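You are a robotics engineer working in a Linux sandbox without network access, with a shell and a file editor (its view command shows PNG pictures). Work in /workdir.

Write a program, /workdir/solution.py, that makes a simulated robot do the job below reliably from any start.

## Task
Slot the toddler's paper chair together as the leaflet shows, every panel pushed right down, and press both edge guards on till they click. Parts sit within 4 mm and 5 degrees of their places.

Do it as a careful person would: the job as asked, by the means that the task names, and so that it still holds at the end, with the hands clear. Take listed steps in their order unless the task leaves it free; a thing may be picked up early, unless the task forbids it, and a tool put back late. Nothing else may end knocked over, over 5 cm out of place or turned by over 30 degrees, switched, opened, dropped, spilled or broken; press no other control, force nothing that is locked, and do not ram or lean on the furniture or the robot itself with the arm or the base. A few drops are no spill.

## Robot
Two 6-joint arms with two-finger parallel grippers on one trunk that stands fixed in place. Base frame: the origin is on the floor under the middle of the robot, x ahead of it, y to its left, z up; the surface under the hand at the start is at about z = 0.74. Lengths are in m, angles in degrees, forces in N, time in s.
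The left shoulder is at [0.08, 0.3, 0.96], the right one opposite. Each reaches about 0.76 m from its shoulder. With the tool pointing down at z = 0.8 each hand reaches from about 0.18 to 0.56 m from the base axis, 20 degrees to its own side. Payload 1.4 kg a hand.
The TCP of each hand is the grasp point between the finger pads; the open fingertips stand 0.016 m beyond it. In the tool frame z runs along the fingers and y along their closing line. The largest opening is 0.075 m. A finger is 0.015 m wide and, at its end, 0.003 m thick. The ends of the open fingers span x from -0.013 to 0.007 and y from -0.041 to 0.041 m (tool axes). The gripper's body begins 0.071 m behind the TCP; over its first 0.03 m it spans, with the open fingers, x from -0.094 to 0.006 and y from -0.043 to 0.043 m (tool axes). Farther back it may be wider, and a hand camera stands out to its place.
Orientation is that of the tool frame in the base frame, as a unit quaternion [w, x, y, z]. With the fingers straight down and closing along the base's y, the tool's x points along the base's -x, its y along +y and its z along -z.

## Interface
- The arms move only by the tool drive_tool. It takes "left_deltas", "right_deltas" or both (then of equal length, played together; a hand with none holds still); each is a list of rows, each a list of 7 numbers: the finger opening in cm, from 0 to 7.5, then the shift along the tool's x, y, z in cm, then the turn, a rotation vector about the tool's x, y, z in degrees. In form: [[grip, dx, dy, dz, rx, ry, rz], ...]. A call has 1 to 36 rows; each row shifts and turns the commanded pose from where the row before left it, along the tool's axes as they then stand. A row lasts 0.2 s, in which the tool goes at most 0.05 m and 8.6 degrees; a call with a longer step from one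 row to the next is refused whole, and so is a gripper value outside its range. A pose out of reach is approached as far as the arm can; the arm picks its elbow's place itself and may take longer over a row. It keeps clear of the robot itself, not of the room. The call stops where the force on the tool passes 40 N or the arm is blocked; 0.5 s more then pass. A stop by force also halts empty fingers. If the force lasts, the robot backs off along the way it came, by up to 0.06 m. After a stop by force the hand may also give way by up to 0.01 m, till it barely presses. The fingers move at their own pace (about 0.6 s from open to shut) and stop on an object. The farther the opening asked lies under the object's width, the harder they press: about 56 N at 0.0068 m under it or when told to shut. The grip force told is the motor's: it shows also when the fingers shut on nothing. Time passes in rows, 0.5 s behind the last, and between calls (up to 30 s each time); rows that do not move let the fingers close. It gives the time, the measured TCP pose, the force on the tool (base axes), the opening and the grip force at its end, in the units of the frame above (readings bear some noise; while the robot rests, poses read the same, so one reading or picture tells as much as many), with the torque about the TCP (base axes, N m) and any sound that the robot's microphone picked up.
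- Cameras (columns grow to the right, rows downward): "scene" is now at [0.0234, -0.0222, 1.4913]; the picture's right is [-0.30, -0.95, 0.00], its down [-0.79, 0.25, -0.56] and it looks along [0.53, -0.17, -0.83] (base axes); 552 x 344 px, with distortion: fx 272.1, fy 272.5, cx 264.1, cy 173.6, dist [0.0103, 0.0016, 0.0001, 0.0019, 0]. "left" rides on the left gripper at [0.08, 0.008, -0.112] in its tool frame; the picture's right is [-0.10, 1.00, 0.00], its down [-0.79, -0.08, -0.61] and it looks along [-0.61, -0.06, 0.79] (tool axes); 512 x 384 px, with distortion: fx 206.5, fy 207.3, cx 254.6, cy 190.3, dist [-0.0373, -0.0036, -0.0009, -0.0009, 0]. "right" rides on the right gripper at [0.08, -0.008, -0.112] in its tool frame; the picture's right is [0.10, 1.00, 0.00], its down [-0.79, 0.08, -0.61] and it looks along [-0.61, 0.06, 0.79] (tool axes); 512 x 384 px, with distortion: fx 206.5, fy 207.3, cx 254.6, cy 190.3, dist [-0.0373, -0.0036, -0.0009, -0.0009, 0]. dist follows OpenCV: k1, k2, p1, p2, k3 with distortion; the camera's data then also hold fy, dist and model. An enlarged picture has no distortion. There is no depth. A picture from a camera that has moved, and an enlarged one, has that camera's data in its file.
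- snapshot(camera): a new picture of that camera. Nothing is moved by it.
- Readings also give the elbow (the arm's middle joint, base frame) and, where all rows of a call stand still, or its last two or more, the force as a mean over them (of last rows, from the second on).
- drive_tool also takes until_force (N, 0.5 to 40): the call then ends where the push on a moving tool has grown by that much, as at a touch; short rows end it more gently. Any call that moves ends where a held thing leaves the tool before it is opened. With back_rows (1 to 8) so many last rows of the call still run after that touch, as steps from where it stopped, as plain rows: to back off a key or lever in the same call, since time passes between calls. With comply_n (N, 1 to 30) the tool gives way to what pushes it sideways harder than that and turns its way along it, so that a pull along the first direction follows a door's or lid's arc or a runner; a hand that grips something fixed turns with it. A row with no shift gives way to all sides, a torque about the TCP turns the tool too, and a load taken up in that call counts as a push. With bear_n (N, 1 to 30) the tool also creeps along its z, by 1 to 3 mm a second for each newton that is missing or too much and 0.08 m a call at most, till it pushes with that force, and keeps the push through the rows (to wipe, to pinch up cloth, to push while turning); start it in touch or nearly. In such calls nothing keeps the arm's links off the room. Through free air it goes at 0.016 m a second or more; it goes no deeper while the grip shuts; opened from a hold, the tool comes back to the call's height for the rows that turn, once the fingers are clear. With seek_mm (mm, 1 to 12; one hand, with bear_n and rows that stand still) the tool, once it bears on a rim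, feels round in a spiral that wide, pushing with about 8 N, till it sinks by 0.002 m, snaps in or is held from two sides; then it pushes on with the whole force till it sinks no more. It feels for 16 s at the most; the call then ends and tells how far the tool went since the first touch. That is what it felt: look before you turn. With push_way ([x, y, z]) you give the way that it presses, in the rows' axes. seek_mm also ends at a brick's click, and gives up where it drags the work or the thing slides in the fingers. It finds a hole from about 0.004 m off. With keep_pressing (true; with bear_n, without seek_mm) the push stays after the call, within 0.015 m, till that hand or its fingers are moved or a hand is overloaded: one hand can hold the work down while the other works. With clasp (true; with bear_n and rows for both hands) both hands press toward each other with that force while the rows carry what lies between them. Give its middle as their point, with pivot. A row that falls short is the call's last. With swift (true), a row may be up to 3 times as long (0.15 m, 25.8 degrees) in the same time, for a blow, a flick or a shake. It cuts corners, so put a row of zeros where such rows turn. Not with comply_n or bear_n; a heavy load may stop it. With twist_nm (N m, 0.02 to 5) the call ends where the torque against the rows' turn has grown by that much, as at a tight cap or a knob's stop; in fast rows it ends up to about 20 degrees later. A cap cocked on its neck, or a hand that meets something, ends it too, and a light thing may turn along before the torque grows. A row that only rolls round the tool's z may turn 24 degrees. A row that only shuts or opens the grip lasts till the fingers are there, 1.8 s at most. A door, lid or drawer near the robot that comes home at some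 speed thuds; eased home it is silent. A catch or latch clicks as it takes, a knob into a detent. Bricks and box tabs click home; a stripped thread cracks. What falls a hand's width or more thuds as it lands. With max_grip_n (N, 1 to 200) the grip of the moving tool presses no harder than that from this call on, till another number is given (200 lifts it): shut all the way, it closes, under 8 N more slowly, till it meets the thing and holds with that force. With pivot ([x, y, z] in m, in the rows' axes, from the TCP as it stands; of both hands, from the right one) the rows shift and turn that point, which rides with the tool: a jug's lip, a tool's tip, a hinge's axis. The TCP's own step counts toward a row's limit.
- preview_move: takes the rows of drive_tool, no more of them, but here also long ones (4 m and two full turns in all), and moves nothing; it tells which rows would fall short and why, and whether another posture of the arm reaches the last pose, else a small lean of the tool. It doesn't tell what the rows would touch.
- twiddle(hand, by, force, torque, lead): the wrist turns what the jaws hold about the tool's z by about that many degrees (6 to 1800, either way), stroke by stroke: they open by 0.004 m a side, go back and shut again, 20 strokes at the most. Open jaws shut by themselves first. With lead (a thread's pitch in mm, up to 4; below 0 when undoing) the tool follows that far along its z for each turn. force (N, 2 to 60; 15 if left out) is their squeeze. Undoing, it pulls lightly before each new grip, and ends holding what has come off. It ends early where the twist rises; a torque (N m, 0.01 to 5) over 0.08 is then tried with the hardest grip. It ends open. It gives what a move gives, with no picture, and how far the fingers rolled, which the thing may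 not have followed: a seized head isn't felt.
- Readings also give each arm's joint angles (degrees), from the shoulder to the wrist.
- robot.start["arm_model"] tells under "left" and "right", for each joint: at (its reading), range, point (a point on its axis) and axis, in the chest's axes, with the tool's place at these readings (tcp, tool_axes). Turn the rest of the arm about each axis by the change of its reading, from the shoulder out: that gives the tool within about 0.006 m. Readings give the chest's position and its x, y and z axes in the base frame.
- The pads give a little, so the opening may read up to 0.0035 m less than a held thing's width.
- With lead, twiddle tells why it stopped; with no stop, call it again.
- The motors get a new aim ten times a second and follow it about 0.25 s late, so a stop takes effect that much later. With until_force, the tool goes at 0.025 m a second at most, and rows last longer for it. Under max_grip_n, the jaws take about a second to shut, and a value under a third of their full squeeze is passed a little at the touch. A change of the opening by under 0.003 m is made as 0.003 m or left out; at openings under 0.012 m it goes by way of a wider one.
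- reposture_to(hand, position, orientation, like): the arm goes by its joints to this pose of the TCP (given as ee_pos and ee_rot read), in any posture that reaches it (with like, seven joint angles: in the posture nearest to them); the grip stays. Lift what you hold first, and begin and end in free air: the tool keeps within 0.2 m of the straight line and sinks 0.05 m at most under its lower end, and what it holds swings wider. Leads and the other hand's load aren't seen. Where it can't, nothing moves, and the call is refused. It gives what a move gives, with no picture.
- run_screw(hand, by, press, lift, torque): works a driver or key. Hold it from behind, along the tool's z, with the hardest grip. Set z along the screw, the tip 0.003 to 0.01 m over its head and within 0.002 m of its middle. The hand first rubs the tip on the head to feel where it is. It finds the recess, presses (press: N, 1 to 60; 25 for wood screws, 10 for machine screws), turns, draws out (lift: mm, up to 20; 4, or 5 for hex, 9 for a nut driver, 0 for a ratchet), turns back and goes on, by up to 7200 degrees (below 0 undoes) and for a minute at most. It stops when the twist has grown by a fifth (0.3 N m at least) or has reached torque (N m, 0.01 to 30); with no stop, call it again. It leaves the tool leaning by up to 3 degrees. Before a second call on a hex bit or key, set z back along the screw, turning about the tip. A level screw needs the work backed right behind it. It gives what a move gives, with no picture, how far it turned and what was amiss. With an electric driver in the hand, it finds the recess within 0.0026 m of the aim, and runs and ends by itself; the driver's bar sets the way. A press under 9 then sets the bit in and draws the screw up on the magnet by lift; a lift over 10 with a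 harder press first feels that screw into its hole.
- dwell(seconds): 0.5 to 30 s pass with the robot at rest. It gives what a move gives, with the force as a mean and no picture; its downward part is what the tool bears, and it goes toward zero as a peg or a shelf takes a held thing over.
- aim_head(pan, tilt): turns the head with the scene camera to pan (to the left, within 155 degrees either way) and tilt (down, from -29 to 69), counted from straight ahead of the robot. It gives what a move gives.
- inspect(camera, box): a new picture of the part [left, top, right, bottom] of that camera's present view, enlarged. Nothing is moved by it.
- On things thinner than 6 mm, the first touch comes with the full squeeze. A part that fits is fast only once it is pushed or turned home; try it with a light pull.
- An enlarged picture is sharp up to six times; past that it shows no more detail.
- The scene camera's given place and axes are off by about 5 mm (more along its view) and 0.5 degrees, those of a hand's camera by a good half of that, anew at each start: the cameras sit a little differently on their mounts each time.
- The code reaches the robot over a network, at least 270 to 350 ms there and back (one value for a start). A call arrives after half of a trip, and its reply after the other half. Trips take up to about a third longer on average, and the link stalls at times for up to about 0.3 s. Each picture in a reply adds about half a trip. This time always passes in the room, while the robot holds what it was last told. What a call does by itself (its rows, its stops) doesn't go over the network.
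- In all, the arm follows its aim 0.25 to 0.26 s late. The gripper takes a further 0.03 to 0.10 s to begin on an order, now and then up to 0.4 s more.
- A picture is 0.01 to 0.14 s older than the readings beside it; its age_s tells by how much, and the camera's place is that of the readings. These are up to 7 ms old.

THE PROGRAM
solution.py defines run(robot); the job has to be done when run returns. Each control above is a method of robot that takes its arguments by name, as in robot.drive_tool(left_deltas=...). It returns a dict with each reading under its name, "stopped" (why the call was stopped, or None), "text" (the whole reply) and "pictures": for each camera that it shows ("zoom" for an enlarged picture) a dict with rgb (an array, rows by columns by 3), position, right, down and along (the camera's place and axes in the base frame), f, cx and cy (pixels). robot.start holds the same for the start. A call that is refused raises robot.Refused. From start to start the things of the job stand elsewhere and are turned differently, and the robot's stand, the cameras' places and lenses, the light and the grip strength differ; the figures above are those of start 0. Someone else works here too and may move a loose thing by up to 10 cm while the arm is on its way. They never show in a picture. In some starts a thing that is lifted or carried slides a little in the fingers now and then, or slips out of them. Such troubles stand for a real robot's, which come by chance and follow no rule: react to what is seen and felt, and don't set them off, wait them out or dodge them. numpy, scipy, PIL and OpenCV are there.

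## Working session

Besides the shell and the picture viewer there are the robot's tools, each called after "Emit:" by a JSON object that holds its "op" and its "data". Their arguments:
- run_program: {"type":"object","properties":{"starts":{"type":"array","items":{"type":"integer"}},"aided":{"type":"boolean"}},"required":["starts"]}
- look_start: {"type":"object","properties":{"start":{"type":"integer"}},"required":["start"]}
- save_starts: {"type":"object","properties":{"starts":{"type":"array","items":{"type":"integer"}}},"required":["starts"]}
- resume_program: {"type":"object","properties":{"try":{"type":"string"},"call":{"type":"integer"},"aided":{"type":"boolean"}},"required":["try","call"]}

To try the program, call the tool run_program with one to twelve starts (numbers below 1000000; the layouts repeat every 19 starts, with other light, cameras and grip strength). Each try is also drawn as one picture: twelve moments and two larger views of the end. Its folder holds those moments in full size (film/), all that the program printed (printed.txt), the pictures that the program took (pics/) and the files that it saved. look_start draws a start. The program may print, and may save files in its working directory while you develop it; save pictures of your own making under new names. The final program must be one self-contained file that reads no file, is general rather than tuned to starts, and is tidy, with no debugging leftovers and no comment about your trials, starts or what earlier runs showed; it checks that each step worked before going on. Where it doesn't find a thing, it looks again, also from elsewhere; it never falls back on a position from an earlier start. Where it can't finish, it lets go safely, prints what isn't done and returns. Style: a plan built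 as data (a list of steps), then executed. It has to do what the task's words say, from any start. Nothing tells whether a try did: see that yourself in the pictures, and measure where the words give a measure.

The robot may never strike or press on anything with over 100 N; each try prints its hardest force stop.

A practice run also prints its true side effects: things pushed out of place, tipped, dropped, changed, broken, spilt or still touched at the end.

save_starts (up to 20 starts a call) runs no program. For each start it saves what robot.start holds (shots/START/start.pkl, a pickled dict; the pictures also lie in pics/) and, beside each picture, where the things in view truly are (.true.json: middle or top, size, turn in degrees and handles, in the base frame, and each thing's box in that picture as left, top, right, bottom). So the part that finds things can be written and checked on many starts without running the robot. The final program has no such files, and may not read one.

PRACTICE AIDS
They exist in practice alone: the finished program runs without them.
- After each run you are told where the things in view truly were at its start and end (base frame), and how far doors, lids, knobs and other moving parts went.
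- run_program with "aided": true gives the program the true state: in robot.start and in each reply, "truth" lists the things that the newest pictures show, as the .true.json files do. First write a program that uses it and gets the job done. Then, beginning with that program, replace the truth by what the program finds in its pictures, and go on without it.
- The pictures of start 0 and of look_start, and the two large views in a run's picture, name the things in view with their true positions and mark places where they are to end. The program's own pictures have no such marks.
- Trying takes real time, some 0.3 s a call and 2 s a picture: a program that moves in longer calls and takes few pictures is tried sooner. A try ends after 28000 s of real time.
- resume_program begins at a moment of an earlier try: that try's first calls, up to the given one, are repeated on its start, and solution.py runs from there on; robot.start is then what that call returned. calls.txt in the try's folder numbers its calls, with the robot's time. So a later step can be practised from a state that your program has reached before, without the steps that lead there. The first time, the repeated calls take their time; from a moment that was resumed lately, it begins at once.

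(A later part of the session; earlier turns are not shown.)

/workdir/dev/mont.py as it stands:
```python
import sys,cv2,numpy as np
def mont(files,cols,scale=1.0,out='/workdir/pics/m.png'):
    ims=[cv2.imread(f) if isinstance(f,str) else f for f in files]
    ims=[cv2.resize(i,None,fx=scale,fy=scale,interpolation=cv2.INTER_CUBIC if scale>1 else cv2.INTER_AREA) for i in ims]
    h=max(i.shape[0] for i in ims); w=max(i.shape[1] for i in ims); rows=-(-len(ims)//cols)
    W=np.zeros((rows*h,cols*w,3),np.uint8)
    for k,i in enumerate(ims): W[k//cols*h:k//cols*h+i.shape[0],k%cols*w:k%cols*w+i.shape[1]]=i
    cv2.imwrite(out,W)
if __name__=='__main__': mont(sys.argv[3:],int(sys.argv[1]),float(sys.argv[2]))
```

```bash
cd /workdir/dev; cat src/30_vision.py
```

```text
# ---------------------------------------------------------------- fitting outlines to pictures

DIRECTIONS = 12
COLOURS = {  # log red / green, log green / blue, and how far each may be off
    "brown": (0.17, 0.28, 0.11, 0.14), "red": (0.58, 0.62, 0.22, 0.3), "yellow": (0.2, 1.0, 0.18, 0.35),
    "green": (-0.5, 0.37, 0.2, 0.2), "grey": (0.0, -0.03, 0.07, 0.1)}


def camera_pose(picture):
    axes = np.array([picture["right"], picture["down"], picture["along"]]).T
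    return pose(Rotation.from_matrix(axes).as_matrix(), picture["position"])


class View:
    """An undistorted picture, its camera's pose and the bodies that may hide something in it."""

    def __init__(self, picture, T, covers=()):
        self.T, self.covers = T, list(covers)
        self.f, self.centre = picture["f"], np.array([picture["cx"], picture["cy"]])
        self.rgb = picture["rgb"]
        if "dist" in picture:
            lens = np.array([[self.f, 0, picture["cx"]], [0, picture["fy"], picture["cy"]], [0, 0, 1]])
            even = lens.copy()
            even[1, 1] = self.f
            self.rgb = cv2.undistort(self.rgb, lens, np.array(picture["dist"]), None, even)
        self.size = np.array(self.rgb.shape[1::-1])
        self.tones = cv2.GaussianBlur(np.log(self.rgb.astype(np.float32) + 12), (0, 0), 0.8)
        self.maps = {}

    def project(self, points):
        local = (points - self.T[:3, 3]) @ self.T[:3, :3]
        return self.f * local[..., :2] / np.maximum(local[..., 2:], 0.01) + self.centre

    def rays(self, pixels):
        slopes = (np.reshape(pixels, (-1, 2)) - self.centre) / self.f
        return np.c_[slopes, np.ones(len(slopes))] @ self.T[:3, :3].T

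    def on_level(self, pixels, z):
        rays = self.rays(pixels)
        return self.T[:3, 3] + rays * (z - self.T[2, 3]) / rays[:, 2:]

    def box_round(self, points, most):
        """The part of the picture that shows these points, enlarged at most so many times."""
        pixels = self.project(points)
        half = self.size / 2 * np.clip(((np.ptp(pixels, axis=0) + 12) / self.size).max(), 1 / most, 1)
        middle = ((pixels.max(0) + pixels.min(0)) / 2).clip(half, self.size - half)
        return np.r_[middle - half, middle + half].astype(int).tolist()

    def holds(self, pixels, margin=3):
        return ((pixels > margin) & (pixels < self.size - 1 - margin)).all(-1)

    def colour_map(self, colour):
        if colour not in self.maps:
            warm, pale, warm_off, pale_off = COLOURS[colour]
            r, g, b = cv2.split(self.tones)
            unlike = ((r - g - warm) / warm_off) ** 2 + ((g - b - pale) / pale_off) ** 2
            self.maps[colour] = np.exp(-0.5 * unlike ** 2)
        return self.maps[colour]

    def blank(self, colour, bodies, z):
        """Takes out of a colour's map what the bodies cover of a level."""
        pixels = np.argwhere(self.colour_map(colour) > 0.02)[:, ::-1]
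        columns, rows = pixels[hidden(self.on_level(pixels, z), self.T[:3, 3], bodies)].T
        self.maps[colour][rows, columns] = 0

    def at(self, layer, points):
        pixels = np.clip(self.project(points) + 0.5, 0, self.size - 1).astype(int)
        return layer[pixels[..., 1], pixels[..., 0]]

    def colour_at(self, colour, points):
        return self.at(self.colour_map(colour), points)

    def edge_maps(self, blur):
        """For each direction, how strongly the picture shows an edge that runs that way."""
        if 0 not in self.maps:
            gx, gy = (cv2.Sobel(self.tones, cv2.CV_32F, *d, scale=1 / 8) for d in ((1, 0), (0, 1)))
            layers = []
            for angle in np.arange(DIRECTIONS) * np.pi / DIRECTIONS:
                c, s = np.cos(angle), np.sin(angle)
                line = cv2.warpAffine(np.outer(np.arange(9) == 4, np.ones(9)).astype(np.float32),
                                      cv2.getRotationMatrix2D((4, 4), -angle / DEG, 1), (9, 9))
                step = cv2.filter2D(cv2.addWeighted(gy, c, gx, -s, 0), -1, line / line.sum())
                step = np.sqrt(cv2.transform(step * step, np.ones((1, 3))))
                layers.append(step * step / (step * step + 0.04 ** 2))
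            layers = np.array(layers)
            self.maps[0] = layers - 0.7 * layers.mean(0)
        if blur not in self.maps:
            self.maps[blur] = np.array([np.pad(cv2.GaussianBlur(m, (0, 0), blur)[1:-1, 1:-1], 1) for m in self.maps[0]])
        return self.maps[blur]

    def profiles(self, pixels, halves, reach):
        """Edge strength across each piece of edge, in half pixels from -reach to reach."""
        normals = unit(halves) @ [[0, 1], [-1, 0]]
        steps = np.arange(-reach - 1.5, reach + 1.6, 0.5)
        grid = (pixels[:, None, None] + normals[:, None, None] * steps[:, None, None]
                + halves[:, None, None] * np.linspace(-1, 1, 7)[:, None])
        grid = grid.reshape(len(pixels), -1, 2).astype(np.float32)
        strips = cv2.remap(self.tones, grid, None, cv2.INTER_LINEAR, borderMode=cv2.BORDER_REPLICATE)
        strips = strips.reshape(len(pixels), len(steps), 7, 3)
        tone = np.concatenate([strips.mean(2), 1.5 * strips[..., 0].std(2)[..., None]], axis=2)
        return normals, np.linalg.norm(tone[:, 4:] - tone[:, :-4], axis=2) / 2


class Freedom:
    """Bodies and cameras that may have moved together, about a pivot pose, by about sigma."""

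    def __init__(self, members, pivot, sigma):
        self.members, self.pivot, self.sigma = list(members), pose(turn_of(pivot), pivot[:3, 3]), sigma
        self.gone, self.home = np.zeros(6), self.pivot

    def move_to(self, pivot):
        self.move(twist(self.pivot, pivot))
        self.gone = twist(self.home, self.pivot)

    def move(self, step):
        motion = moved(self.pivot, step) @ inverse(self.pivot)
        for member in self.members:
            member.T = motion @ member.T
        self.pivot = moved(self.pivot, step)
        self.gone += step

    def sign(self, body, view):
        return (body in self.members) - (view in self.members)


def hidden(points, eye, bodies):
    """Which points have a box of one of the bodies between them and the eye."""
    result = np.zeros(len(points), bool)

    def crosses(start, ray, length, boxes):
        near, far = np.full((len(start), len(boxes)), body.shape.skin), length[:, None]
        for k in range(3):
            a, b = ((boxes[:, end, k] - start[:, k, None]) / ray[:, k, None] for end in (0, 1))
            near, far = np.maximum(near, np.minimum(a, b)), np.minimum(far, np.maximum(a, b))
        return (near < far).any(1)

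    for body in dict.fromkeys(bodies):
        local = inverse(body.T)
        start = apply(local, points)
        ray = apply(local, eye) - start
        length = np.linalg.norm(ray, axis=1)
        ray = ray / length[:, None] + 1e-9
        near = np.flatnonzero(~result & crosses(start, ray, length, body.shape.hull[None]))
        result[near] = crosses(start[near], ray[near], length[near], body.shape.boxes + [[0.2 * MM], [-0.2 * MM]])
    return result


def seen_edges(view, body, bodies, margin=3):
    """Indices of the body's pieces of edge that the view should show."""
    shape, eye = body.shape, view.T[:3, 3]
    points = apply(body.T, shape.middle)
    pixels = view.project(points)
    toward = unit(apply(inverse(body.T), eye) - shape.middle)
    facing = (shape.faces * toward[:, None]).sum(2).max(1) > 0.02
    ahead = (points - eye) @ view.T[:3, 2] > 0.03
    long = np.linalg.norm(view.project(apply(body.T, shape.middle + shape.half)) - pixels, axis=1) > 0.7
    index = np.flatnonzero(facing & ahead & long & view.holds(pixels, margin))
    return index[~hidden(points[index], eye, list(bodies) + view.covers)]


def edge_score(view, points, angles, blur):
    """Mean edge strength under candidate sets of points (candidates, points, 3)."""
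    pixels = np.clip(view.project(points) + 0.5, 0, view.size - 1).astype(int)
    layer = np.round(angles * DIRECTIONS / np.pi).astype(int) % DIRECTIONS
    return view.edge_maps(blur)[layer, pixels[..., 1], pixels[..., 0]].mean(-1)


def search(freedom, views, bodies, others=(), tries=1500):
    """Moves one freedom to where its edges best meet those of the pictures, within about 3 sigma."""
    random = np.random.default_rng(0)
    groups = []
    for view in views:
        parts = [(freedom.sign(b, view), b, seen_edges(view, b, [*bodies, *others]))
                 for b in bodies if freedom.sign(b, view)]
        if sum(len(index) for *_, index in parts) < 12:
            continue
        points = np.vstack([apply(b.T, b.shape.middle[index]) for _, b, index in parts])
        tips = np.vstack([apply(b.T, (b.shape.middle + b.shape.half)[index]) for _, b, index in parts])
        way = view.project(tips) - view.project(points)
        angles = np.arctan2(way[:, 1], way[:, 0]) % np.pi
        alike = np.cos(2 * (angles[:, None] - angles[None, ::4])) > 0.8
        rarity = 1 / np.sqrt(1 + alike.sum(1))
        pick = random.choice(len(points), min(220, len(points)), replace=False, p=rarity / rarity.sum())
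        groups.append((view, parts[0][0], apply(inverse(freedom.pivot), points[pick]), angles[pick]))
    if not groups:
        return

    def score(steps, blur):
        turns = Rotation.from_rotvec(steps[:, 3:]).as_matrix()
        total = -0.004 * (((steps + freedom.gone) / freedom.sigma) ** 2).sum(1)
        for view, sign, points, angles in groups:
            if sign > 0:
                points = points @ turns.transpose(0, 2, 1) + steps[:, None, :3]
            else:
                points = (points - steps[:, None, :3]) @ turns
            total += edge_score(view, apply(freedom.pivot, points), angles, blur) * min(1, len(angles) / 120)
        return total

    steps = random.normal(size=(tries, 6)) * freedom.sigma - freedom.gone
    steps[0] = 0
    for blur, keep, scatter in ((4, 60, 0.4), (4, 40, 0.25), (2, 25, 0.15), (2, 15, 0.08), (1, 8, 0.04)):
        best = steps[np.argsort(-score(steps, blur))[:keep]]
        children = best[random.integers(keep, size=tries // 3)]
        mixed = (best[random.integers(keep, size=len(children))] - best[random.integers(keep, size=len(children))])
        steps = np.vstack([best, children + random.normal(size=children.shape) * freedom.sigma * scatter * 0.5
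                           + mixed * random.random((len(children), 1)) * 0.6])
    freedom.move(steps[score(steps, 1).argmax()])


def refine(freedoms, views, bodies, others=(), reaches=(5, 4, 3, 2, 2, 2)):
    """Least squares on the nearest edges. Returns the freedoms' covariances."""
    sigma = np.concatenate([f.sigma for f in freedoms])
    everything = [*bodies, *others]
    for k, reach in enumerate(reaches):
        if k in (0, 3):
            seen = [(view, body, seen_edges(view, body, everything)) for view in views for body in bodies
                    if any(f.sign(body, view) for f in freedoms)]
        normal = np.diag(sigma ** -2.0)
        right = -np.concatenate([f.gone for f in freedoms]) / sigma ** 2
        for view, body, index in seen:
            if not len(index):
                continue
            points, normals, offsets, weights = edge_offsets(view, body, index, reach)
            local = (points - view.T[:3, 3]) @ view.T[:3, :3]
            slope = np.c_[normals, -(normals * local[:, :2]).sum(1) / local[:, 2]] * view.f / local[:, 2:]
            slope = slope @ view.T[:3, :3].T
            rows = np.hstack([f.sign(body, view) * np.hstack([slope @ f.pivot[:3, :3], np.cross(
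                points - f.pivot[:3, 3], slope) @ f.pivot[:3, :3]]) for f in freedoms])
            weights = weights / (1 + (offsets / (0.35 * reach)) ** 2) / 1.2 ** 2
            normal += rows.T @ (rows * weights[:, None])
            right += rows.T @ (offsets * weights)
        step = np.linalg.solve(normal, right)
        for k, freedom in enumerate(freedoms):
            freedom.move(step[6 * k:6 * k + 6])
    return [np.linalg.inv(normal)[k:k + 6, k:k + 6] for k in range(0, len(sigma), 6)]


def edge_offsets(view, body, index, reach):
    """For pieces of edge: their places, their normals in the picture, how far off the picture's edge is, its weight."""
    points = apply(body.T, body.shape.middle[index])
    pixels = view.project(points)
    halves = view.project(apply(body.T, (body.shape.middle + body.shape.half)[index])) - pixels
    normals, strength = view.profiles(pixels, halves, reach)
    before, here, after = strength[:, :-2], strength[:, 1:-1], strength[:, 2:]
    steps = np.arange(-reach, reach + 0.1, 0.5)
    clear = here ** 2 / (here ** 2 + 0.04 ** 2) * ((here > before) & (here >= after) & (here > 0.015))
    rows, best = np.arange(len(index)), (clear * np.sqrt(here) * np.exp(-(steps / reach) ** 2)).argmax(1)
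    before, here, after = before[rows, best], here[rows, best], after[rows, best]
    peak = 0.25 * (after - before) / np.maximum(2 * here - before - after, 1e-6)
    return points, normals, steps[best] + peak * (clear[rows, best] > 0), clear[rows, best]


def agreement(views, bodies, others, ends_only=False):
    """The share of the bodies' visible edges that the pictures show in their place, and their number."""
    hits = []
    for view, body in itertools.product(views, bodies):
        index = seen_edges(view, body, [body, *(b for b in others if b is not body)])
        index = index[body.shape.at_end[index]] if ends_only else index
        if len(index):
            _, _, offsets, weights = edge_offsets(view, body, index, 3)
            hits += list((abs(offsets) < 1.1) & (weights > 0.25))
    return (np.mean(hits) if hits else 0.0), len(hits)


def match(freedom, views, bodies, others, widths, enough):
    """Fits one freedom, searching ever more widely till enough of the edges agree. Returns their share.

    A wider search has to do clearly better to be believed.
    """
    best, sigma = None, freedom.sigma
    for width in widths:
        freedom.move_to(freedom.home)
        freedom.sigma = sigma * width
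        if width >= 1:
            search(freedom, views, bodies, others, int(1500 * width))
        refine([freedom], views, bodies, others, (3, 2, 2))
        share, count = agreement(views, bodies, [*bodies, *others])
        if best is None or share > best[0] + 0.05 + 3 / max(count, 1):
            best = share, freedom.pivot, freedom.sigma
        if best[0] >= enough:
            break
    freedom.move_to(best[1])
    freedom.sigma = best[2]
    return best[0]


def slide(view, body, others, most=0.015, step=0.5 * MM):
    """Moves a painted board along its length to where its ends and notches best bound the paint in a picture."""
    (low, high), boxes, eye = body.shape.hull, body.shape.boxes, view.T[:3, 3]
    face = np.sign(apply(inverse(body.T), eye)[1]) * high[1]
    grid = np.array([(x, face, z) for z in np.arange(low[2] + 3 * MM, high[2] - 2 * MM, 2 * MM)
                     for x in np.arange(low[0] - most, high[0] + most, step)])
    inside = ((grid[:, None] >= boxes[:, 0]) & (grid[:, None] <= boxes[:, 1]))[..., ::2].all(2).any(1)
    points = apply(body.T, grid)
    shown = view.holds(view.project(points)) & ~hidden(points, eye, [b for b in others if b is not body] + view.covers)
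    if (shown & inside).any():
        hues = np.diff(view.at(view.tones, points))
        unlike = np.linalg.norm(hues - np.median(hues[shown & inside], axis=0), axis=1)
        votes = np.clip((0.24 - unlike) / 0.1, -1, 1) * shown
        count = int(most / step)
        best = max(range(-count, count + 1), key=lambda k: np.roll(inside, k) @ votes - 0.03 * k * k)
        body.T = body.T @ shift(X * best * step)


def sweep(view, bodies, xs, ys, yaws, others=(), plain=None, roll=0.0):
    """Yields distinct poses on a level grid for the first body, with the rest riding on it, the likeliest first.

    They are clear of the others; plain gives points on the body that should all look equally bright.
    """
    home = [b.T for b in bodies]
    rides = [pose(X * roll) @ inverse(home[0]) @ T for T in home]
    places = np.array(list(itertools.product(xs, ys, [home[0][2, 3]])))
    middle = places.mean(0)
    random, scores = np.random.default_rng(0), []
    for yaw in yaws:
        for body, ride in zip(bodies, rides):
            body.T = pose(Z * yaw, middle) @ ride
        seen = [(b, seen_edges(view, b, bodies, margin=-1000)) for b in bodies]
        points = np.vstack([apply(b.T, b.shape.middle[index]) for b, index in seen])
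        way = view.project(np.vstack([apply(b.T, (b.shape.middle + b.shape.half)[index]) for b, index in seen]))
        way -= view.project(points)
        pick = random.permutation(len(points))[:160]
        offsets, count = (places - middle)[:, None], max(8, 48 // len(bodies))
        colour = np.mean([view.colour_at(b.colour, apply(b.T, b.shape.inside[:count]) + offsets).mean(1)
                          for b in bodies], axis=0)
        score, likely = 0.3 * colour, colour > 0.5 * colour.max()
        score[likely] += edge_score(view, points[pick] + offsets[likely], np.arctan2(*way[pick].T[::-1]), 2)
        if plain is not None:
            score[likely] -= view.at(view.tones[..., 1], apply(bodies[0].T, plain) + offsets[likely]).std(1)
        scores.append(score)
    for body, T in zip(bodies, home):
        body.T = T
    found = []
    for k in np.argsort(-np.ravel(scores))[:4000]:
        T = pose(Z * yaws[k // len(places)], places[k % len(places)])
        inside = apply(T @ rides[0], bodies[0].shape.inside)[None]
        distinct = all((abs(twist(T, other)[[0, 1, 5]]) > [0.06, 0.018, 0.15]).any() for other in found)
        if distinct and clearance(inside, np.zeros(inside.shape[1]), others)[0] > 0:
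            found.append(T)
            yield T @ rides[0]
```

```bash
cd /workdir/dev; cat src/70_panels.py src/75_slats.py
```

```text
# ---------------------------------------------------------------- slotting parts in from above

ALONG, ACROSS = 0, 1
SEATED_SPREAD = spread([1.2, 0.8, 5], [1.0, 1.5, 0.3])


def slotting_ease(cell, hand, part, place, grips):
    """For the two ways round in which a part fits its place, and for each grip: how easily a hand gets it there."""
    kind, obstacles = KINDS[part.shape], cell.fixtures(part)
    return np.array([hand.ease((raised(poses, kind.release), kind.width + 0.012, obstacles),
                               (raised(poses, kind.catches[0] + 0.025), kind.width, obstacles))
                     for poses in (tool_poses(cell.frame.T @ way, grips) for way in (place, place @ HALF_TURN))])


def slotting_grips(cell, hand, part, place):
    """The grips by the top with which a hand gets a part into its place, the best first."""
    grips = top_grips(part.shape)
    ease = slotting_ease(cell, hand, part, place, grips).max(0)
    return sorted((grip._replace(cost=grip.cost + 12 - e, final=True) for grip, e in zip(grips, ease) if e > 2),
                  key=lambda grip: grip.cost)


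def plan_top_grip(cell, hand, part, place):
    """The best grip for taking a part and slotting it in, and its ease."""
    kind, grips, plumb = KINDS[part.shape], top_grips(part.shape), righted(part, part.shape.hull[1, 2])
    if 3 * DEG < abs(lean_of(part)) < 20 * DEG:
        grips = grips + [grip._replace(T=plumb @ grip.T, back=part.T[2, :3], cost=grip.cost + 3) for grip in grips]
    poses = tool_poses(part.T, grips)
    ease = hand.ease((poses, kind.opening, cell.fixtures(part)), (raised(poses, 0.1), kind.opening, []),
                     (tool_poses(part.T, grips, 0.065), kind.opening, []))
    if not part.on and part.shape is not CHANNEL:
        ease[fingertip_gaps(cell, part, grips) < 1] = -99
    grips, ease = list(itertools.compress(grips, ease > -3)), ease[ease > -3]
    if not grips:
        return -99, None
    ease = np.minimum(ease, slotting_ease(cell, hand, part, place, grips).max(0))
    k = np.where(ease > 4, ease - 0.7 * np.array([grip.cost for grip in grips]), ease - 4).argmax()
    return ease[k], grips[k]._replace(final=True)


def post_watcher(cell, hand, spot, busy=(), steep=0.45):
    """Takes an idle hand to where its camera looks across the chair at a spot in it, clear of the busy bodies."""
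    if np.array_equal(hand.watching, spot):
        return
    random, count, target = np.random.default_rng(0), 5000, apply(cell.frame.T, spot)
    aside = random.uniform((-0.15, 0.13, 0.02), (0.03, 0.42, 0.22 + steep - 0.45), (count, 3)) * [1, hand.arm.sign, 1]
    eyes, distances = apply(cell.frame.T, spot + aside), np.linalg.norm(aside, axis=1)
    sights = unit(target - eyes)
    rays = unit(hand.camera.rays(random.uniform((0.22, 0.15), (0.78, 0.3), (count, 2)) * hand.camera.size))
    turns = (Rotation.from_rotvec(sights * random.uniform(-np.pi, np.pi, (count, 1)))
             * Rotation.from_rotvec(unit(np.cross(rays, sights)) * np.arccos((rays * sights).sum(1, keepdims=True))))
    poses = np.tile(np.eye(4), (count, 1, 1))
    poses[:, :3, :3], poses[:, :3, 3] = turns.as_matrix(), eyes - turns.apply(hand.camera.T[:3, 3])
    q, room = hand.offsets.reading(poses)
    costs = (7 * abs(aside[:, 0]) / distances + 8 * distances + 7 * steep * abs(aside[:, 2] / distances - steep)
             + 0.5 * np.linalg.norm(q - hand.joints(), axis=1) + 100 * (room < 6))
    best = np.argsort(costs)[:min(300, (room >= 6).sum())]
    if len(best):
        best = best[hand.room(q[best], [*cell.obstacles(hand), *busy], hand_balls(hand.opening)) > 0.035][:20]
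    if not len(best):
        raise Trouble(f"the {hand.side} hand finds no place to watch from")
    posts = apply(cell.frame.T, [(spot[0], y, spot[2]) for y in (-0.14, -0.1, 0.1, 0.14)])
    beside = apply(cell.frame.T, spot + np.outer((-0.017, 0.017), X))
    landmarks = apply(cell.frame.T, FRAME.middle[FRAME.middle[:, 2] > SEAT * MM])
    for k in best:
        own = hand.bodies(q[k])
        shown = hand.camera.holds(hand.camera.project(apply(inverse(poses[k]), landmarks)))
        costs[k] += (8 * hidden(beside, eyes[k], [*busy]).mean() + 2 * hidden(posts, cell.wide.T[:3, 3], own).sum()
                     - 3 * (shown & ~hidden(landmarks, eyes[k], [own[0], *busy])).mean())
    k = best[costs[best].argmin()]
    print("   watch", hand.side, (aside[k] / MM).round(), (q[k] / DEG).round(), round(costs[k], 1), len(best))  # dev
    hand.travel(q[k])
    hand.watching = spot


def holding(cell, hand, place, height=0.0):
    """The tool pose at which a hand holds its load so high above a place in the chair."""
    return raised(cell.frame.T @ place @ inverse(hand.hold), height)


def lower_in(cell, hand, place, catches, release, look_anew, within=3 * MM):
    """Lowers the held part into its slots in stages, to release above its place.

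    catches are the heights at which it can come down on a rim, each with the axis along which it is then likely off.
    There it is lifted a little, looked at and tried beside that spot.
    """
    part, beside, top = hand.load, np.zeros(3), catches[0][0]

    def above(height):
        return holding(cell, hand, place @ shift(beside), height)

    def lower(height):
        hand.straight(above(height), onward=True)
        print("   lowered", round(height / MM), (twist(cell.frame.T @ place, part.T) * [1e3, 1e3, 1e3, 57, 57, 57]).round(1))  # dev
        return twist(cell.frame.T @ place @ shift(beside), part.T)[:3]

    def passes(catch):
        goal = max(catch - 0.014, release)
        if hand.where()[2, 3] > above(catch + 0.009)[2, 3] and np.linalg.norm(lower(catch + 0.006)[:2]) > within / 2.5:
            lower(catch + 0.003)
        past, last = max(goal + 0.004, catch - MM - 2 * within), np.inf
        while (height := lower(goal)[2]) > past and height < last - 1.5 * MM:
            last = height
        return height <= past

    hand.travel(shift(-cell.frame.T[:3, 0] * 0.01) @ above(top + 0.03 + 0.015 * hand.offsets.doubt(above(top))))
    close_in(hand, lambda: above(top + 0.014), look_anew, within)
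    if part.shape is CHANNEL:  # the fingertips come down on its neighbours
        release = max(release, CHANNEL.hull[1, 2] - apply(inverse(hand.hold), FINGER_OUTLINE)[:, 2].min() + MM)
    for catch, axis in catches:
        nudges = iter((0, 1, -1, 2, -2))
        while not passes(catch):
            hand.straight(above(catch + 0.014))
            nudge = next(nudges, None)
            if nudge is None:
                hand.straight(above(top + 0.02))
                raise Trouble(f"the {part.name} does not go into its slots")
            look_anew()
            beside[axis] = nudge * within
            hand.settle(above(catch + 0.014), within / 3)
    if catches[-1][0] - 0.014 > release + MM:
        lower(release)


def height_off(cell, part, place):
    """How far a part stands above or below its place, at its middle or halfway to an end."""
    points = part.shape.corners * [0.5, 0, 0]
    return abs(apply(part.T, points) - apply(cell.frame.T @ place, points))[:, 2].max()


def look_at_seat(cell, hand, part, place):
    """Finds a part that was let go at a place. Returns the share of its edges that agree."""
    views = cell.observe(hand, around(cell, part))
    return match(Freedom([part], part.T, SEATED_SPREAD), views, [part], cell.things, (0.3, 1, 3), 0.8)


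def press_down(cell, part, place):
    """Presses with closed fingers on the top of a part, toward its higher end. Returns the hand that did it."""
    options = list(itertools.product((0, 25, 75, 100), (-20, -10, 0, 10, 20, 30, 65, 75, 85), (90, -90)))
    top, end = part.shape.hull[1, 2], np.sign(part.T[2, 0]) or 1
    best_spot = 100 if abs(part.T[2, 0]) > DEG else 0
    touches = np.array([top_grip([end * spot * MM, 0, top], tilt * DEG, spin * DEG)
                        @ shift([0.002, 0, -0.015] if tilt < 45 else [-0.005, 0, -0.007])
                        for spot, tilt, spin in options])
    poses = part.T @ touches
    costs = np.array([abs(tilt) / 30 + abs(spot - best_spot) / 40 for spot, tilt, _ in options])
    ease = np.array([hand.ease((raised(poses, 0.04), 0, []), (poses, 0, cell.fixtures(part))) for hand in cell.hands])
    h, k = np.unravel_index((ease - costs * (ease > 4) - 8 * (ease <= 4)).argmax(), ease.shape)
    if ease[h, k] < 0:
        raise Trouble(f"the top of the {part.name} cannot be reached")
    hand, touch = cell.hands[h], inverse(cell.frame.T) @ poses[k]
    cell.make_way(hand)
    hand.travel(raised(poses[k], 0.04), 0)
    close_in(hand, lambda: raised(cell.frame.T @ touch, 0.02), lambda: look(cell, hand, around(cell, part)))
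    for height in (0.008, -0.006):
        hand.straight(raised(cell.frame.T @ touch, height), onward=True)
    hand.push(-8 * Z)
    hand.rise(0.045)
    return hand


def see_home(cell, hand, part, place, find=look_at_seat, mend=press_down):
    """Makes sure that a part is right down in its slots."""
    for attempt in range(4):
        hand = mend(cell, part, place) if attempt else hand
        part.T = cell.frame.T @ place
        share = find(cell, hand, part, place)
        print("   seated", round(share, 2), (twist(cell.frame.T @ place, part.T) * [1e3, 1e3, 1e3, 57, 57, 57]).round(1))  # dev
        if share < 0.5:
            break
        if height_off(cell, part, place) < 3.2 * MM:
            return
    part.on = None
    raise Trouble(f"the {part.name} is not seen right down in its slots")


def take_by_top(cell, hand, parts, place):
    """Picks up the handiest of these parts, if the hand can slot it in with the same grip."""
    (ease, grip), part = max(((plan_top_grip(cell, hand, part, place), part) for part in parts),
                             key=lambda option: min(option[0][0], 6) + 100 * option[1].T[1, 3])
    if ease >= (0 if part.on or part.shape is CHANNEL and abs(lean_of(part)) < 30 * DEG else 4):
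        print("   grip", hand.side, round(ease), round(grip.T[0, 3] / MM), round(np.arcsin(grip.T[0, 2]) / DEG), round(np.arcsin(grip.T[1, 2]) / DEG))  # dev
        cell.make_way(hand)
        pick_up(cell, hand, part, grip)
    return part


def fetch(cell, name, place):
    """Gets a part of this name into a hand, by its top. One that has fallen over goes by both hands."""
    part = cell.holder() and cell.holder().load
    if not part:
        parts, hand = cell.waiting(name), getattr(cell, KINDS[SHAPES[name]].side)
        get_bearings(cell, hand, parts[0].on or parts[len(parts) // 2])
        part = take_by_top(cell, hand, parts, place)
        if not hand.load:
            get_bearings(cell, cell.other(hand), cell.frame)
            take_by_top(cell, cell.other(hand), [part], place)
    if not cell.holder() or not cell.holder().last_grip.final:
        pass_along(cell, part, {hand: slotting_grips(cell, hand, part, place) for hand in cell.hands})
        cell.make_way(cell.holder())


def slot_in(cell, name, place):
    """Lowers a cross bar, rib or channel into its slots."""
    kind = KINDS[SHAPES[name]]
    hand = getattr(cell, kind.side)
    if not cell.placed(name, place):
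        fetch(cell, name, place)
        hand = cell.holder()
        part, grip = hand.load, hand.last_grip._replace(T=inverse(hand.hold))
        way = (place, place @ HALF_TURN)[slotting_ease(cell, hand, part, place, [grip]).argmax()]
        lower_in(cell, hand, way, list(zip(kind.catches, (ACROSS, ALONG))), kind.release,
                 lambda: look(cell, hand, around(cell, part)))
        let_go(hand, cell.frame)
        part.T = cell.frame.T @ place
        hand.straight(raised(hand.where(), 0.055))
    see_home(cell, hand, cell.placed(name, place), place)


def around(cell, part):
    """Points that the scene camera should take in to show a part and the chair under it."""
    seat = list(itertools.product((-0.148, 0.148), (-0.125, 0.125), [SEAT * MM - 0.04]))
    return np.vstack([part.corners(), apply(cell.frame.T, seat)])


def cube_round(point, reach=0.03):
    return point + reach * np.array(list(itertools.product((-1, 1), repeat=3)))


def in_chair(x, y, z, turn=0):
    return pose(Z * turn * DEG, np.array([x, y, z]) * MM)


# ---------------------------------------------------------------- back slats

SLAT_WIDTH = 0.052
SLAT_NOTCH = 0.016
SLAT_RELEASE = 0.019
HELD_SLAT_SPREAD = spread(4, [1, 1, 1])
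SEATED_SLAT_SPREAD = spread([2.5, 0.5, 3], [0.7, 0.8, 0.15])
SLAT_SEATS = [np.eye(4), *(shift([s * 0.005, 0, SLAT_NOTCH]) for s in (-1, 1)),  # home, beside its notches, one end up
              *(pose(Y * s * SLAT_NOTCH / 0.24, Z * SLAT_NOTCH / 2) for s in (-1, 1))]


def slat_stroke(place):
    """How far above its place a slat is clear of its slots."""
    step_top = max(box[1, 2] for box in FRAME.boxes if abs(box[1, 0] - place[0, 3] + 4 * MM) < MM)
    return step_top + SLAT_WIDTH / 2 - place[2, 3]


def plan_edge_grips(cell, slat, place, pitch=5):
    """How easily the right hand gets a slat to its place, and its best grips for that, across the long edges.

    The fingers point only a little down, or the slat may topple between them.
    """
    grips = []
    for spot, swing in itertools.product(range(-30, 31, 15), range(-30, 31, 10)):
        T = backed(pose(Z * swing * DEG, X * spot * MM) @ pose(-X * (90 + pitch) * DEG) @ HALF_TURN, 0.004)
        grips.append(Grip(T, -T[:3, 2], SLAT_WIDTH, 0.075, EDGE_FORCE, abs(spot) / 15 + abs(swing) / 8, True))
    poses, obstacles = tool_poses(cell.frame.T @ place, grips), cell.fixtures(slat)
    lowest = raised(poses, SLAT_RELEASE + 0.006)  # the lower finger may come close to what is under it
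    ease = cell.right.ease((lowest, SLAT_WIDTH + 0.006, obstacles),
                           (backed(lowest, 0.03), SLAT_WIDTH + 0.006, obstacles),
                           (raised(poses, slat_stroke(place) + 0.025), SLAT_WIDTH, obstacles))
    costs = np.array([grip.cost for grip in grips]) + 2 * (12 - ease)
    order = np.argsort(costs)
    return ease[order[0]], [grips[k]._replace(cost=costs[k]) for k in order[:8] if costs[k] < costs.min() + 5]


def slot_mouth(place):
    """The middle of the upper end of a slat's left slot."""
    return np.array([place[0, 3], SIDE_Y * MM, place[2, 3] + slat_stroke(place) - SLAT_WIDTH / 2])


def watch_slat(cell, slat, place, sigma, guesses):
    """Measures a slat from beyond its left end. Returns the share of its edges that agree."""
    mouth = apply(cell.frame.T, slot_mouth(place))
    detail = np.vstack([slat.corners(), cube_round(mouth)])
    return cell.measure(cell.left, slat, sigma, around(cell, slat), detail, guesses)


def find_seated_slat(cell, _, slat, place):
    if cell.left.watching is None:
        cell.make_way(cell.left)
    post_watcher(cell, cell.left, slot_mouth(place))
    return watch_slat(cell, slat, place, SEATED_SLAT_SPREAD, SLAT_SEATS)


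def watch_held_slat(cell, slat, place):
    if watch_slat(cell, slat, place, HELD_SLAT_SPREAD, SLAT_SEATS[:1]) < 0.55:
        raise Unclear(f"the {slat.name} is not seen over its slots")


def draw_out(hand):
    """Draws the lower finger from under a slat. It sinks meanwhile, so that it cannot bind and drag the chair along."""
    T = hand.where()
    back = -unit(T[:3, 2] * [1, 1, 0])
    hand.straight(shift(0.016 * back - 0.004 * Z) @ T, 0.03, onward=True)
    print("   drawn", ((hand.where() - T)[:3, 3] / MM).round(1), round(-np.arcsin(T[2, 2]) / DEG))  # dev
    hand.straight(shift(0.012 * back) @ backed(hand.where(), 0.03), 0.05, onward=True)


def release_slat(cell, slat, place):
    """Shifts a slat in its slots till it stands over its notches, and lets it drop into them."""
    hand = cell.right
    for _ in range(3):
        watch_held_slat(cell, slat, place)
        off = twist(cell.frame.T @ place, slat.T)
        print("   over notches", (off * [1e3, 1e3, 1e3, 57, 57, 57]).round(1))  # dev
        if abs(off[0]) < 1.5 * MM:
            break
        hand.settle(shift(-off[0] * slat.T[:3, 0] + max(0, SLAT_RELEASE - off[2]) * Z) @ hand.where())
    let_go(hand, cell.frame, 0.004)
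    slat.T = cell.frame.T @ place
    hand.opening += 0.003
    draw_out(hand)


def lower_slat(cell, slat, place):
    """Lowers a slat by its edges till the slots guide it, while the left hand watches."""
    hand, stroke = cell.right, slat_stroke(place)
    busy = hand.bodies_at(holding(cell, hand, place, stroke + 0.04), holding(cell, hand, place))
    post_watcher(cell, cell.left, slot_mouth(place), busy)
    lower_in(cell, hand, place, [(stroke, ALONG), (stroke - SLAT_NOTCH, ACROSS)], SLAT_RELEASE,
             lambda: watch_held_slat(cell, slat, place))
    release_slat(cell, slat, place)


def mend_slat(cell, slat, place):
    """Presses a slat down; one that sits beside its notches is taken by the edges again and moved over them."""
    off, hand, balls = twist(cell.frame.T @ place, slat.T), cell.right, hand_balls(cell.right.opening)
    if clearance(carried(hand.where()[None], balls), balls[:, 3], [slat])[0] < 0.01:
        draw_out(hand)
        return hand
    if off[2] < SLAT_NOTCH - 0.004:
        return press_down(cell, slat, place)
    grip = plan_edge_grips(cell, slat, place, pitch=15)[1][0]
    hand.take(slat, grasp(cell, hand, slat, grip._replace(opening=SLAT_WIDTH + 0.012)))
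    hand.settle(raised(hand.where(), 0.004))
    release_slat(cell, slat, place)
    return hand


def slot_slat(cell, name, place):
    """Brings a back slat to its slots by way of both hands."""
    if not cell.placed(name, place):
        slat = cell.waiting(name)[0]
        if not cell.right.load or not cell.right.last_grip.final:
            ease, grips = plan_edge_grips(cell, slat, place)
            print("   edge grip", round(ease, 1))  # dev
            if ease < 0:
                raise Trouble(f"the place of the {name} cannot be reached")
            if slat.on is not cell.stand:
                grips += [grip._replace(T=HALF_TURN @ grip.T, back=HALF_TURN[:3, :3] @ grip.back) for grip in grips]
            pass_along(cell, slat, {cell.left: [], cell.right: grips})
        if cell.right.hold[2, 1] < 0:
            cell.right.take(slat, cell.right.hold @ HALF_TURN)
        lower_slat(cell, slat, place)
    see_home(cell, cell.left, cell.placed(name, place), place, find_seated_slat, mend_slat)
```

```bash
cd /workdir/runs/029_start195; ls pics | head -30; cat calls.txt | head -30 | cut -c1-200; cat /workdir/dev/dv.py
```

```text
000_left.json
000_left.png
000_right.json
000_right.png
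000_scene.json
000_scene.png
002_left.json
002_left.png
003_right.json
003_right.png
006_scene.json
006_scene.png
007_zoom.json
007_zoom.png
008_zoom.json
008_zoom.png
009_zoom.json
009_zoom.png
010_zoom.json
010_zoom.png
012_zoom.json
012_zoom.png
013_zoom.json
013_zoom.png
014_zoom.json
014_zoom.png
015_zoom.json
015_zoom.png
016_zoom.json
016_zoom.png
1 3.3 s drive_tool
2 3.6 s snapshot
3 4.4 s snapshot
4 6.1 s aim_head
5 6.4 s snapshot
6 7.7 s inspect
7 8.9 s inspect
8 10.8 s inspect
9 11.8 s inspect
10 12.4 s inspect
11 13.0 s inspect
12 13.6 s inspect
13 14.2 s inspect
14 14.8 s inspect
15 15.4 s inspect
16 16.0 s inspect
17 16.6 s inspect
18 18.3 s aim_head
19 18.6 s snapshot
20 19.8 s inspect
21 21.0 s inspect
22 23.0 s inspect
23 23.9 s inspect
24 24.5 s inspect
25 25.1 s inspect
26 25.7 s inspect
27 26.3 s inspect
28 27.2 s inspect
29 27.9 s inspect
30 28.5 s inspect
import glob,pickle,sys,time,json,os
import numpy as np,cv2
np.set_printoptions(precision=3,suppress=True,linewidth=170)
for f in sorted(glob.glob('/workdir/dev/src/[1-9]*.py')): exec(compile(open(f).read(),f,'exec'))
from mont import mont
def load(n): return pickle.load(open('/workdir/runs/'+n+'.pkl','rb'))
def camT(p): return pose(Rotation.from_matrix(np.array([p['right'],p['down'],p['along']]).T).as_matrix(),p['position'])
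def draw(view,bodies,others=(),s=2,gain=1.3,reach=3):
    im=cv2.resize(np.clip(view.rgb[...,::-1]*gain,0,255).astype('u1'),None,fx=s,fy=s,interpolation=cv2.INTER_CUBIC)
    for b in bodies:
        i=seen_edges(view,b,[*bodies,*others])
        if not len(i): continue
        _,_,off,w=edge_offsets(view,b,i,reach)
        A=view.project(apply(b.T,(b.shape.middle-.6*b.shape.half)[i])); B=view.project(apply(b.T,(b.shape.middle+.6*b.shape.half)[i]))
        for a,c,o,k in zip(A,B,off,w):
            cv2.line(im,tuple((((a+.5)*s-.5)*16).astype(int).tolist()),tuple((((c+.5)*s-.5)*16).astype(int).tolist()),(0,255,0) if abs(o)<1.1 and k>.25 else (0,0,255),1,cv2.LINE_AA,4)
    return im
def tpose(t,dyaw=0,z=None):
    c=list(t['centre']); c[2]=c[2] if z is None else z
    return pose([0,0,(t['yaw']+dyaw)*DEG],c)

exec(compile(open('/workdir/dev/devwrap.py').read(),'devwrap','exec'))
Cell.observe=_observe0
loads=_loads; tw=_tw
def obs(run,n):
    """cell, hand, views, (args, kwargs) as they were before that fit"""
    return _loads(open('/workdir/runs/%s/obs%03d.pkl'%(run,n),'rb').read())
def refit(run,n):
    cell,hand,views,(a,k)=obs(run,n); it=iter(views); cell.hand_view=cell.head_view=lambda *a,**k:next(it)
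    T0=hand.where()
    try: cell.observe(hand,*a,**k)
    except Trouble as t: print(t)
    print(run,n,tw(twist(T0,hand.where())),[np.round(agreement([v],[b for b in cell.things if b.on is not hand],cell.things),2) for v in views])
    return cell,hand,views
def logs(run):
    f=open('/workdir/runs/%s/log.pkl'%run,'rb'); o=[]
    while True:
        try: o.append(pickle.load(f))
        except EOFError: return o
```

View /workdir/runs/029_start195/pics/006_scene.png

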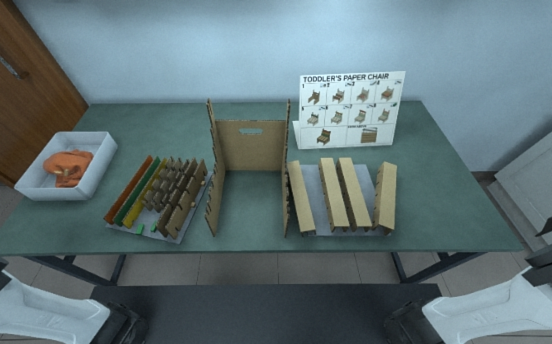

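```bash
cd /workdir/dev; cat src/85_frame.py src/90_run.py; cat devwrap.py | head -70
```

```text
# ---------------------------------------------------------------- pulling the frame within reach

FOOTPRINT = np.array([(x, y, 5) for x in np.linspace(-148, 148, 16) for y in (-SIDE_Y - 3, SIDE_Y + 3)]) * MM


def step_ease(cell, step):
    """How easily a step can be done with the frame where it is now."""
    if step.do is put_guard_on:
        poses = tool_poses(cell.frame.T @ step.place, [grip for grip in guard_grips() if grip.width < 0.015])
        stations = (raised(poses, 0.03), 0.03, []), (poses, 0.03, cell.fixtures())
        return max(hand.ease(*stations).max() for hand in cell.hands)
    parts = cell.waiting(step.part)
    if step.do is slot_slat:
        return plan_edge_grips(cell, parts[0], step.place)[0]
    things = cell.things
    part = sorted(parts, key=lambda part: part.T[1, 3])[-1 if step.place[0, 3] < -0.1 else 0]
    cell.things = [b for b in things if b is part or not b.on]
    ease = plan_top_grip(cell, getattr(cell, KINDS[part.shape].side), part, step.place)[0]
    cell.things = things
    return ease


def best_frame_pose(cell, steps):
    """The nearest pose with a free way to it at which the frame is in easy reach for all steps and well on the table.

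    Returns None if that is where it stands.
    """
    home, steps, chair = cell.frame.T, list(steps), cell.group(cell.frame)
    neighbours = [b for b in cell.fixtures() if b is not TABLE and b not in chair]
    outline = np.vstack([FOOTPRINT, FOOTPRINT + Z * 0.035, *(apply(inverse(home), b.corners()) for b in chair[1:])])

    def gap(poses):
        return clearance(carried(poses, outline), np.zeros(len(outline)), neighbours)

    moves = np.array(list(itertools.product(range(-195, 91, 15), range(-45, 46, 15), [0], [0], [0], range(-28, 29, 4))))
    ways = np.array([[moved(home, move * spread(share, share)) for move in moves] for share in (0.3, 0.65, 1)])
    overhang = cell.edge - carried(ways[-1], FOOTPRINT)[..., 0].min(1)
    overhang -= 0.02 if chair[1:] else 0.085  # the empty frame has its weight at the back
    costs = np.hypot(moves[:, 0], moves[:, 1]) / 40 + abs(moves[:, 5]) / 12 + moves.any(1) + overhang.clip(0) / 0.014
    free = np.min([gap(poses) for poses in ways], axis=0) >= min(0.014, gap(home[None])[0] - 2 * MM)
    best = -np.inf, None
    for k in sorted(np.flatnonzero(free), key=costs.item):
        merit = 10 - costs[k]
        for step in steps[:]:
            if merit <= best[0]:
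                break
            cell.put(cell.frame, ways[-1, k])
            ease = step_ease(cell, step) - costs[k] + 2 * (not moves[k].any())
            if ease < merit:
                merit = ease
                steps.sort(key=lambda other: other is not step)
        if merit > best[0]:
            best = merit, ways[-1, k] if moves[k].any() else None
    cell.put(cell.frame, home)
    print("   frame", round(best[0], 1), best[1] is not None and (twist(home, best[1]) * [1e3, 1e3, 1e3, 57, 57, 57]).round())  # dev
    return best[1]


def drag_frame(cell, goal):
    """Takes the frame by the top edge of a side and slides it over the table."""
    options = list(itertools.product((-58.5, -8.5), range(-20, 61, 10), (0, 180)))
    choices = []
    for hand in cell.hands:
        grips = np.array([top_grip(np.array([x, hand.arm.sign * SIDE_Y, SEAT - 8]) * MM, tilt * DEG, spin * DEG)
                          for x, tilt, spin in options])
        others = [body for body in cell.fixtures() if body not in cell.group(cell.frame)]
        ease = hand.ease((raised(cell.frame.T @ grips, 0.075), 0.026, []),
                         (cell.frame.T @ grips, 0.026, cell.fixtures()), (goal @ grips, 0.026, others))
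        choices += [(e - abs(tilt - 20) / 20 + x / 50, hand, grip)
                    for e, grip, (x, tilt, _) in zip(ease, grips, options)]
    _, hand, grip = max(choices, key=lambda choice: choice[0])
    cell.make_way(hand)
    get_bearings(cell, hand, cell.frame)
    start = cell.frame.T
    grasp(cell, hand, cell.frame, Grip(grip, Z, 0.006, 0.026, 200, 0))
    hand.straight(goal @ inverse(start) @ hand.offsets.true(hand.aim())[0][0], until_force=20)
    hand.grip(0.026)
    cell.put(cell.frame, goal)
    hand.straight(raised(hand.where(), 0.05))
    hand.park()
    cell.survey()


def place_frame(cell, *_):
    """Looks the table over, and slides the frame if a place in it is out of reach or if it juts out over the table."""
    if not cell.beyond:
        cell.survey()
    for _ in range(3):
        goal = best_frame_pose(cell, [s for s in PLAN if s.place is not None and not cell.placed(s.part, s.place)])
        if goal is None:
            return
        drag_frame(cell, goal)
        print("   dragged", (twist(goal, cell.frame.T) * [1e3, 1e3, 1e3, 57, 57, 57]).round())  # dev


# ---------------------------------------------------------------- the plan

def still_there(cell, step):
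    """Whether the scene camera shows the part of a step in its place; the seat hides bars and ribs."""
    part = cell.placed(step.part, step.place)
    if not part or part.shape in (BAR, RIB):
        return bool(part)
    probe, others = Body(part.name, part.shape, part.T), [body for body in cell.things if body is not part]
    view = cell.head_view(part.corners())
    share = match(Freedom([probe], probe.T, spread([1, 1, 2], 0.6)), [view], [probe], others, (0.3, 1), 0.8)
    print("   checked", step.part, round(share, 2), (twist(part.T, probe.T) * [1e3, 1e3, 1e3, 57, 57, 57]).round(1))  # dev
    if share < 0.45 and part.shape is GUARD:
        part.on = None
    return share > 0.45 and height_off(cell, probe, step.place) < 3.2 * MM


def check_chair(cell, *_):
    """With the hands clear, looks every part over, and sees to one that is not in its place any more."""
    for hand in cell.hands:
        hand.park()
    cell.survey()
    for step in PLAN:
        if step.place is not None and not still_there(cell, step):
            step.do(cell, step.part, step.place)
            step_back(cell)


Step = collections.namedtuple("Step", "part do place")
TRIES = 7
MISHAPS = Trouble, Clicked, ValueError, IndexError  # the latter two come from searches that find nothing
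PLAN = [
    Step("frame", place_frame, None),
    Step("rear bar", slot_in, in_chair(BAR_X[1], 0, 109, 90)),
    Step("frame", place_frame, None),
    Step("front bar", slot_in, in_chair(BAR_X[0], 0, 109, 90)),
    Step("right rib", slot_in, in_chair(-33.5, RIB_Y[0], 119)),
    Step("middle rib", slot_in, in_chair(-33.5, RIB_Y[1], 119)),
    Step("left rib", slot_in, in_chair(-33.5, RIB_Y[2], 119)),
    *(Step("channel", slot_in, in_chair(x, 0, 133.5, 90)) for x in CHANNEL_X),
    *(Step(f"{colour} slat", slot_slat, in_chair(x, 0, foot + 10, -90))
      for colour, x, foot in zip(("green", "yellow", "red"), SLAT_X, SLAT_FOOT)),
    *(Step("guard", put_guard_on, in_chair(131.5, y, 340.5)) for y in (-SIDE_Y, SIDE_Y)),
    Step("whole chair", check_chair, None),
]


def shed(cell, hand):
    """Lowers and lets go a part that slipped and was caught again in some unknown way."""
    poses = np.array([raised(hand.where(), -depth) for depth in np.arange(0, 0.2, 0.01)])
    free = np.cumprod(hand.ease((poses, 0.075, cell.obstacles(hand))) > 10).sum()
    hand.straight(poses[max(0, free - 2)], until_force=8)
    hand.grip(0.075)


def step_back(cell):
    """Takes the hands out of the way: upward, but backward from astride a slat."""
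    for hand in cell.hands:
        if not hand.load and not hand.opening and hand.tells("opening") > 3 * MM and hand.grip(0) > 3 * MM:
            shed(cell, hand)
        if not hand.parked() and hand.watching is None:
            with contextlib.suppress(Trouble):
                if abs(hand.where()[2, 1]) > 0.7 and not hand.load:
                    hand.withdraw(-0.05 * hand.where()[:3, 2], until_force=20)
                else:
                    hand.rise(0.06, until_force=20)
    first, second = sorted(cell.hands, key=lambda hand: hand.watching is None)
    with contextlib.suppress(Trouble):
        first.park()
    second.park()
    first.park()


def set_aside(cell, hand):
    """Puts what a hand still holds down on a free part of the table."""
    part = hand.load
    xs, ys = np.arange(cell.edge + 0.1, 0.62, 0.04), np.arange(-0.6, 0.6, 0.04)
    places = np.array([pose(Z * yaw * DEG, [x, y, 0]) @ pose(rest[:3, :3])
                       for rest, x, y, yaw in itertools.product((RESTS[0], part.T), xs, ys, range(0, 360, 30))])
    places[:, 2, 3] = TABLE_TOP + 0.015 - carried(places, part.shape.corners)[..., 2].min(1)
    obstacles, poses = cell.fixtures(part), places @ inverse(hand.hold)
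    ease = np.minimum(hand.ease((poses, hand.width + 0.012, obstacles)),
                      clearance(carried(places, part.shape.balls), part.shape.balls[:, 3], obstacles) / MM)
    if ease.max() < 0:
        raise Trouble(f"no free place is found for the {part.name}")
    hand.travel(raised(poses[ease.argmax()], 0.02))
    hand.straight(raised(poses[ease.argmax()], -0.015), until_force=8)
    let_go(hand, None)


def carry_out(cell, step):
    """Does a step; after a trouble, steps back, finds everything anew and tries again."""
    misses = 0
    for attempt in range(TRIES):
        try:
            if attempt:
                step_back(cell)
                cell.survey()
            step.do(cell, step.part, step.place)
            return True
        except MISHAPS as trouble:
            print(f"{step.part}: {trouble}")
            misses += attempt and isinstance(trouble, Missing)
            if misses == 2:
                break
    return False


def give_up(cell, steps):
    for hand in cell.hands:
        with contextlib.suppress(*MISHAPS):
            step_back(cell)
            if hand.load:
                set_aside(cell, hand)
                step_back(cell)
    print("Not done:", ", ".join(step.part for step in steps))


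def run(robot):
    cell = Cell(robot)
    cell.open_view()
    for index, step in enumerate(PLAN):
        if not carry_out(cell, step):
            return give_up(cell, PLAN[index:])
    print("The chair is slotted together and both guards have clicked on.")

# ================================================================ DEV ONLY
import pickle as _pk, time as _tm, base64 as _b64, traceback as _tb, sys as _sys, types as _ty, io as _io
_SH = dict(FRAME=FRAME, BAR=BAR, RIB=RIB, SLAT=SLAT, CHANNEL=CHANNEL, GUARD=GUARD, STAND=STAND, CAMERA_BOOM=CAMERA_BOOM)
_CL = {k: v for k, v in list(globals().items()) if isinstance(v, type) and v.__module__ == Body.__module__}
class _P(_pk.Pickler):
    def persistent_id(s, o):
        if isinstance(o, Shape):
            for k, v in _SH.items():
                if o is v: return 'S' + k
        if isinstance(o, type) and _CL.get(o.__name__) is o: return 'C' + o.__name__
        if isinstance(o, _Rob): return 'R'
    def reducer_override(s, o):
        if type(o) is View:
            d = {k: v for k, v in o.__dict__.items() if k not in ('maps', 'tones', 'rgb')}
            return _blank, (), dict(d, png=cv2.imencode('.png', o.rgb)[1].tobytes())
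        return NotImplemented
def _blank(): return View.__new__(View)
def _set(s, d):
    s.__dict__.update(d); s.rgb = cv2.imdecode(np.frombuffer(s.__dict__.pop('png'), 'u1'), 1); s.maps = {}
    s.tones = cv2.GaussianBlur(np.log(s.rgb.astype(np.float32) + 12), (0, 0), 0.8)
View.__setstate__ = _set
_P.persistent_id0 = _P.persistent_id
_P.persistent_id = lambda s, o: 'B' if o is _blank else _P.persistent_id0(s, o)
def _dumps(o):
    f = _io.BytesIO(); _P(f, 4).dump(o); return f.getvalue()
def _loads(b, rob=None):
    u = _pk.Unpickler(_io.BytesIO(b))
    u.persistent_load = lambda k: _blank if k == 'B' else rob if k == 'R' else _SH[k[1:]] if k[0] == 'S' else _CL[k[1:]]
    return u.load()
class _Rob:
    def __init__(s, robot):
        s.robot, s.start, s.Refused, s.n, s.truth, s.log = robot, robot.start, robot.Refused, 0, robot.start.get('truth'), open('log.pkl', 'ab')
        s.notes = open('notes.txt', 'a')
    def __getattr__(s, name):
        def f(**k):
            s.n += 1
            r = getattr(s.robot, name)(**k)
            if r.get('pictures') and r.get('truth'): s.truth = r['truth']
            c = _DEV.get('cell')
            _pk.dump((s.n, name, k, {a: b for a, b in r.items() if a != 'pictures'}, c and [h.command for h in c.hands]), s.log); s.log.flush()
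            if r.get('stopped') or any(w in r.get('text', '').lower() for w in ('sound', 'click', 'thud', 'leant', 'out of reach', 'slid', 'left the', 'heard')) or 'now the measured' in r.get('text', ''):
                _note('call', s.n, name, [l[:200] for l in r['text'].split('\n') if not l.startswith(('left', 'right', 'chest', 'head', 'clock'))])
            return r
        return f
_DEV = {}
_print0 = print
def print(*a, **k):
    if 'rob' not in _DEV: return _print0(*a, **k)
    _note(*a)
    if not str(a[0] if a else '').startswith('   '): _print0(*a, **k)
def _note(*a):
    r = _DEV['rob']; r.notes.write(' '.join(map(str, a)) + '\n'); r.notes.flush()
def _tw(v): return ' '.join('%.1f' % x for x in v * [1e3, 1e3, 1e3, 57.3, 57.3, 57.3])
_observe0 = Cell.observe
def _observe(s, hand, *a, **k):
    T0, H0, F0 = hand.where(), hand.hold, s.frame.T
    taken = []
    for m in ('hand_view', 'head_view'):
        def g(*a, m=m, **k):
            v = getattr(Cell, m)(s, *a, **k); taken.append(v)
            if m == 'head_view':
                keep = {x: s.__dict__.pop(x) for x in ('hand_view', 'head_view', 'wide')}; rd = s.reading; s.reading = _lite(rd)
                open('obs%03d.pkl' % s.robot.n, 'wb').write(_dumps((s, hand, taken, obs_args)))
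                s.__dict__.update(keep); s.reading = rd
            return v
        setattr(s, m, g)
    obs_args = (a, k)
    try:
        return _observe0(s, hand, *a, **k)
```

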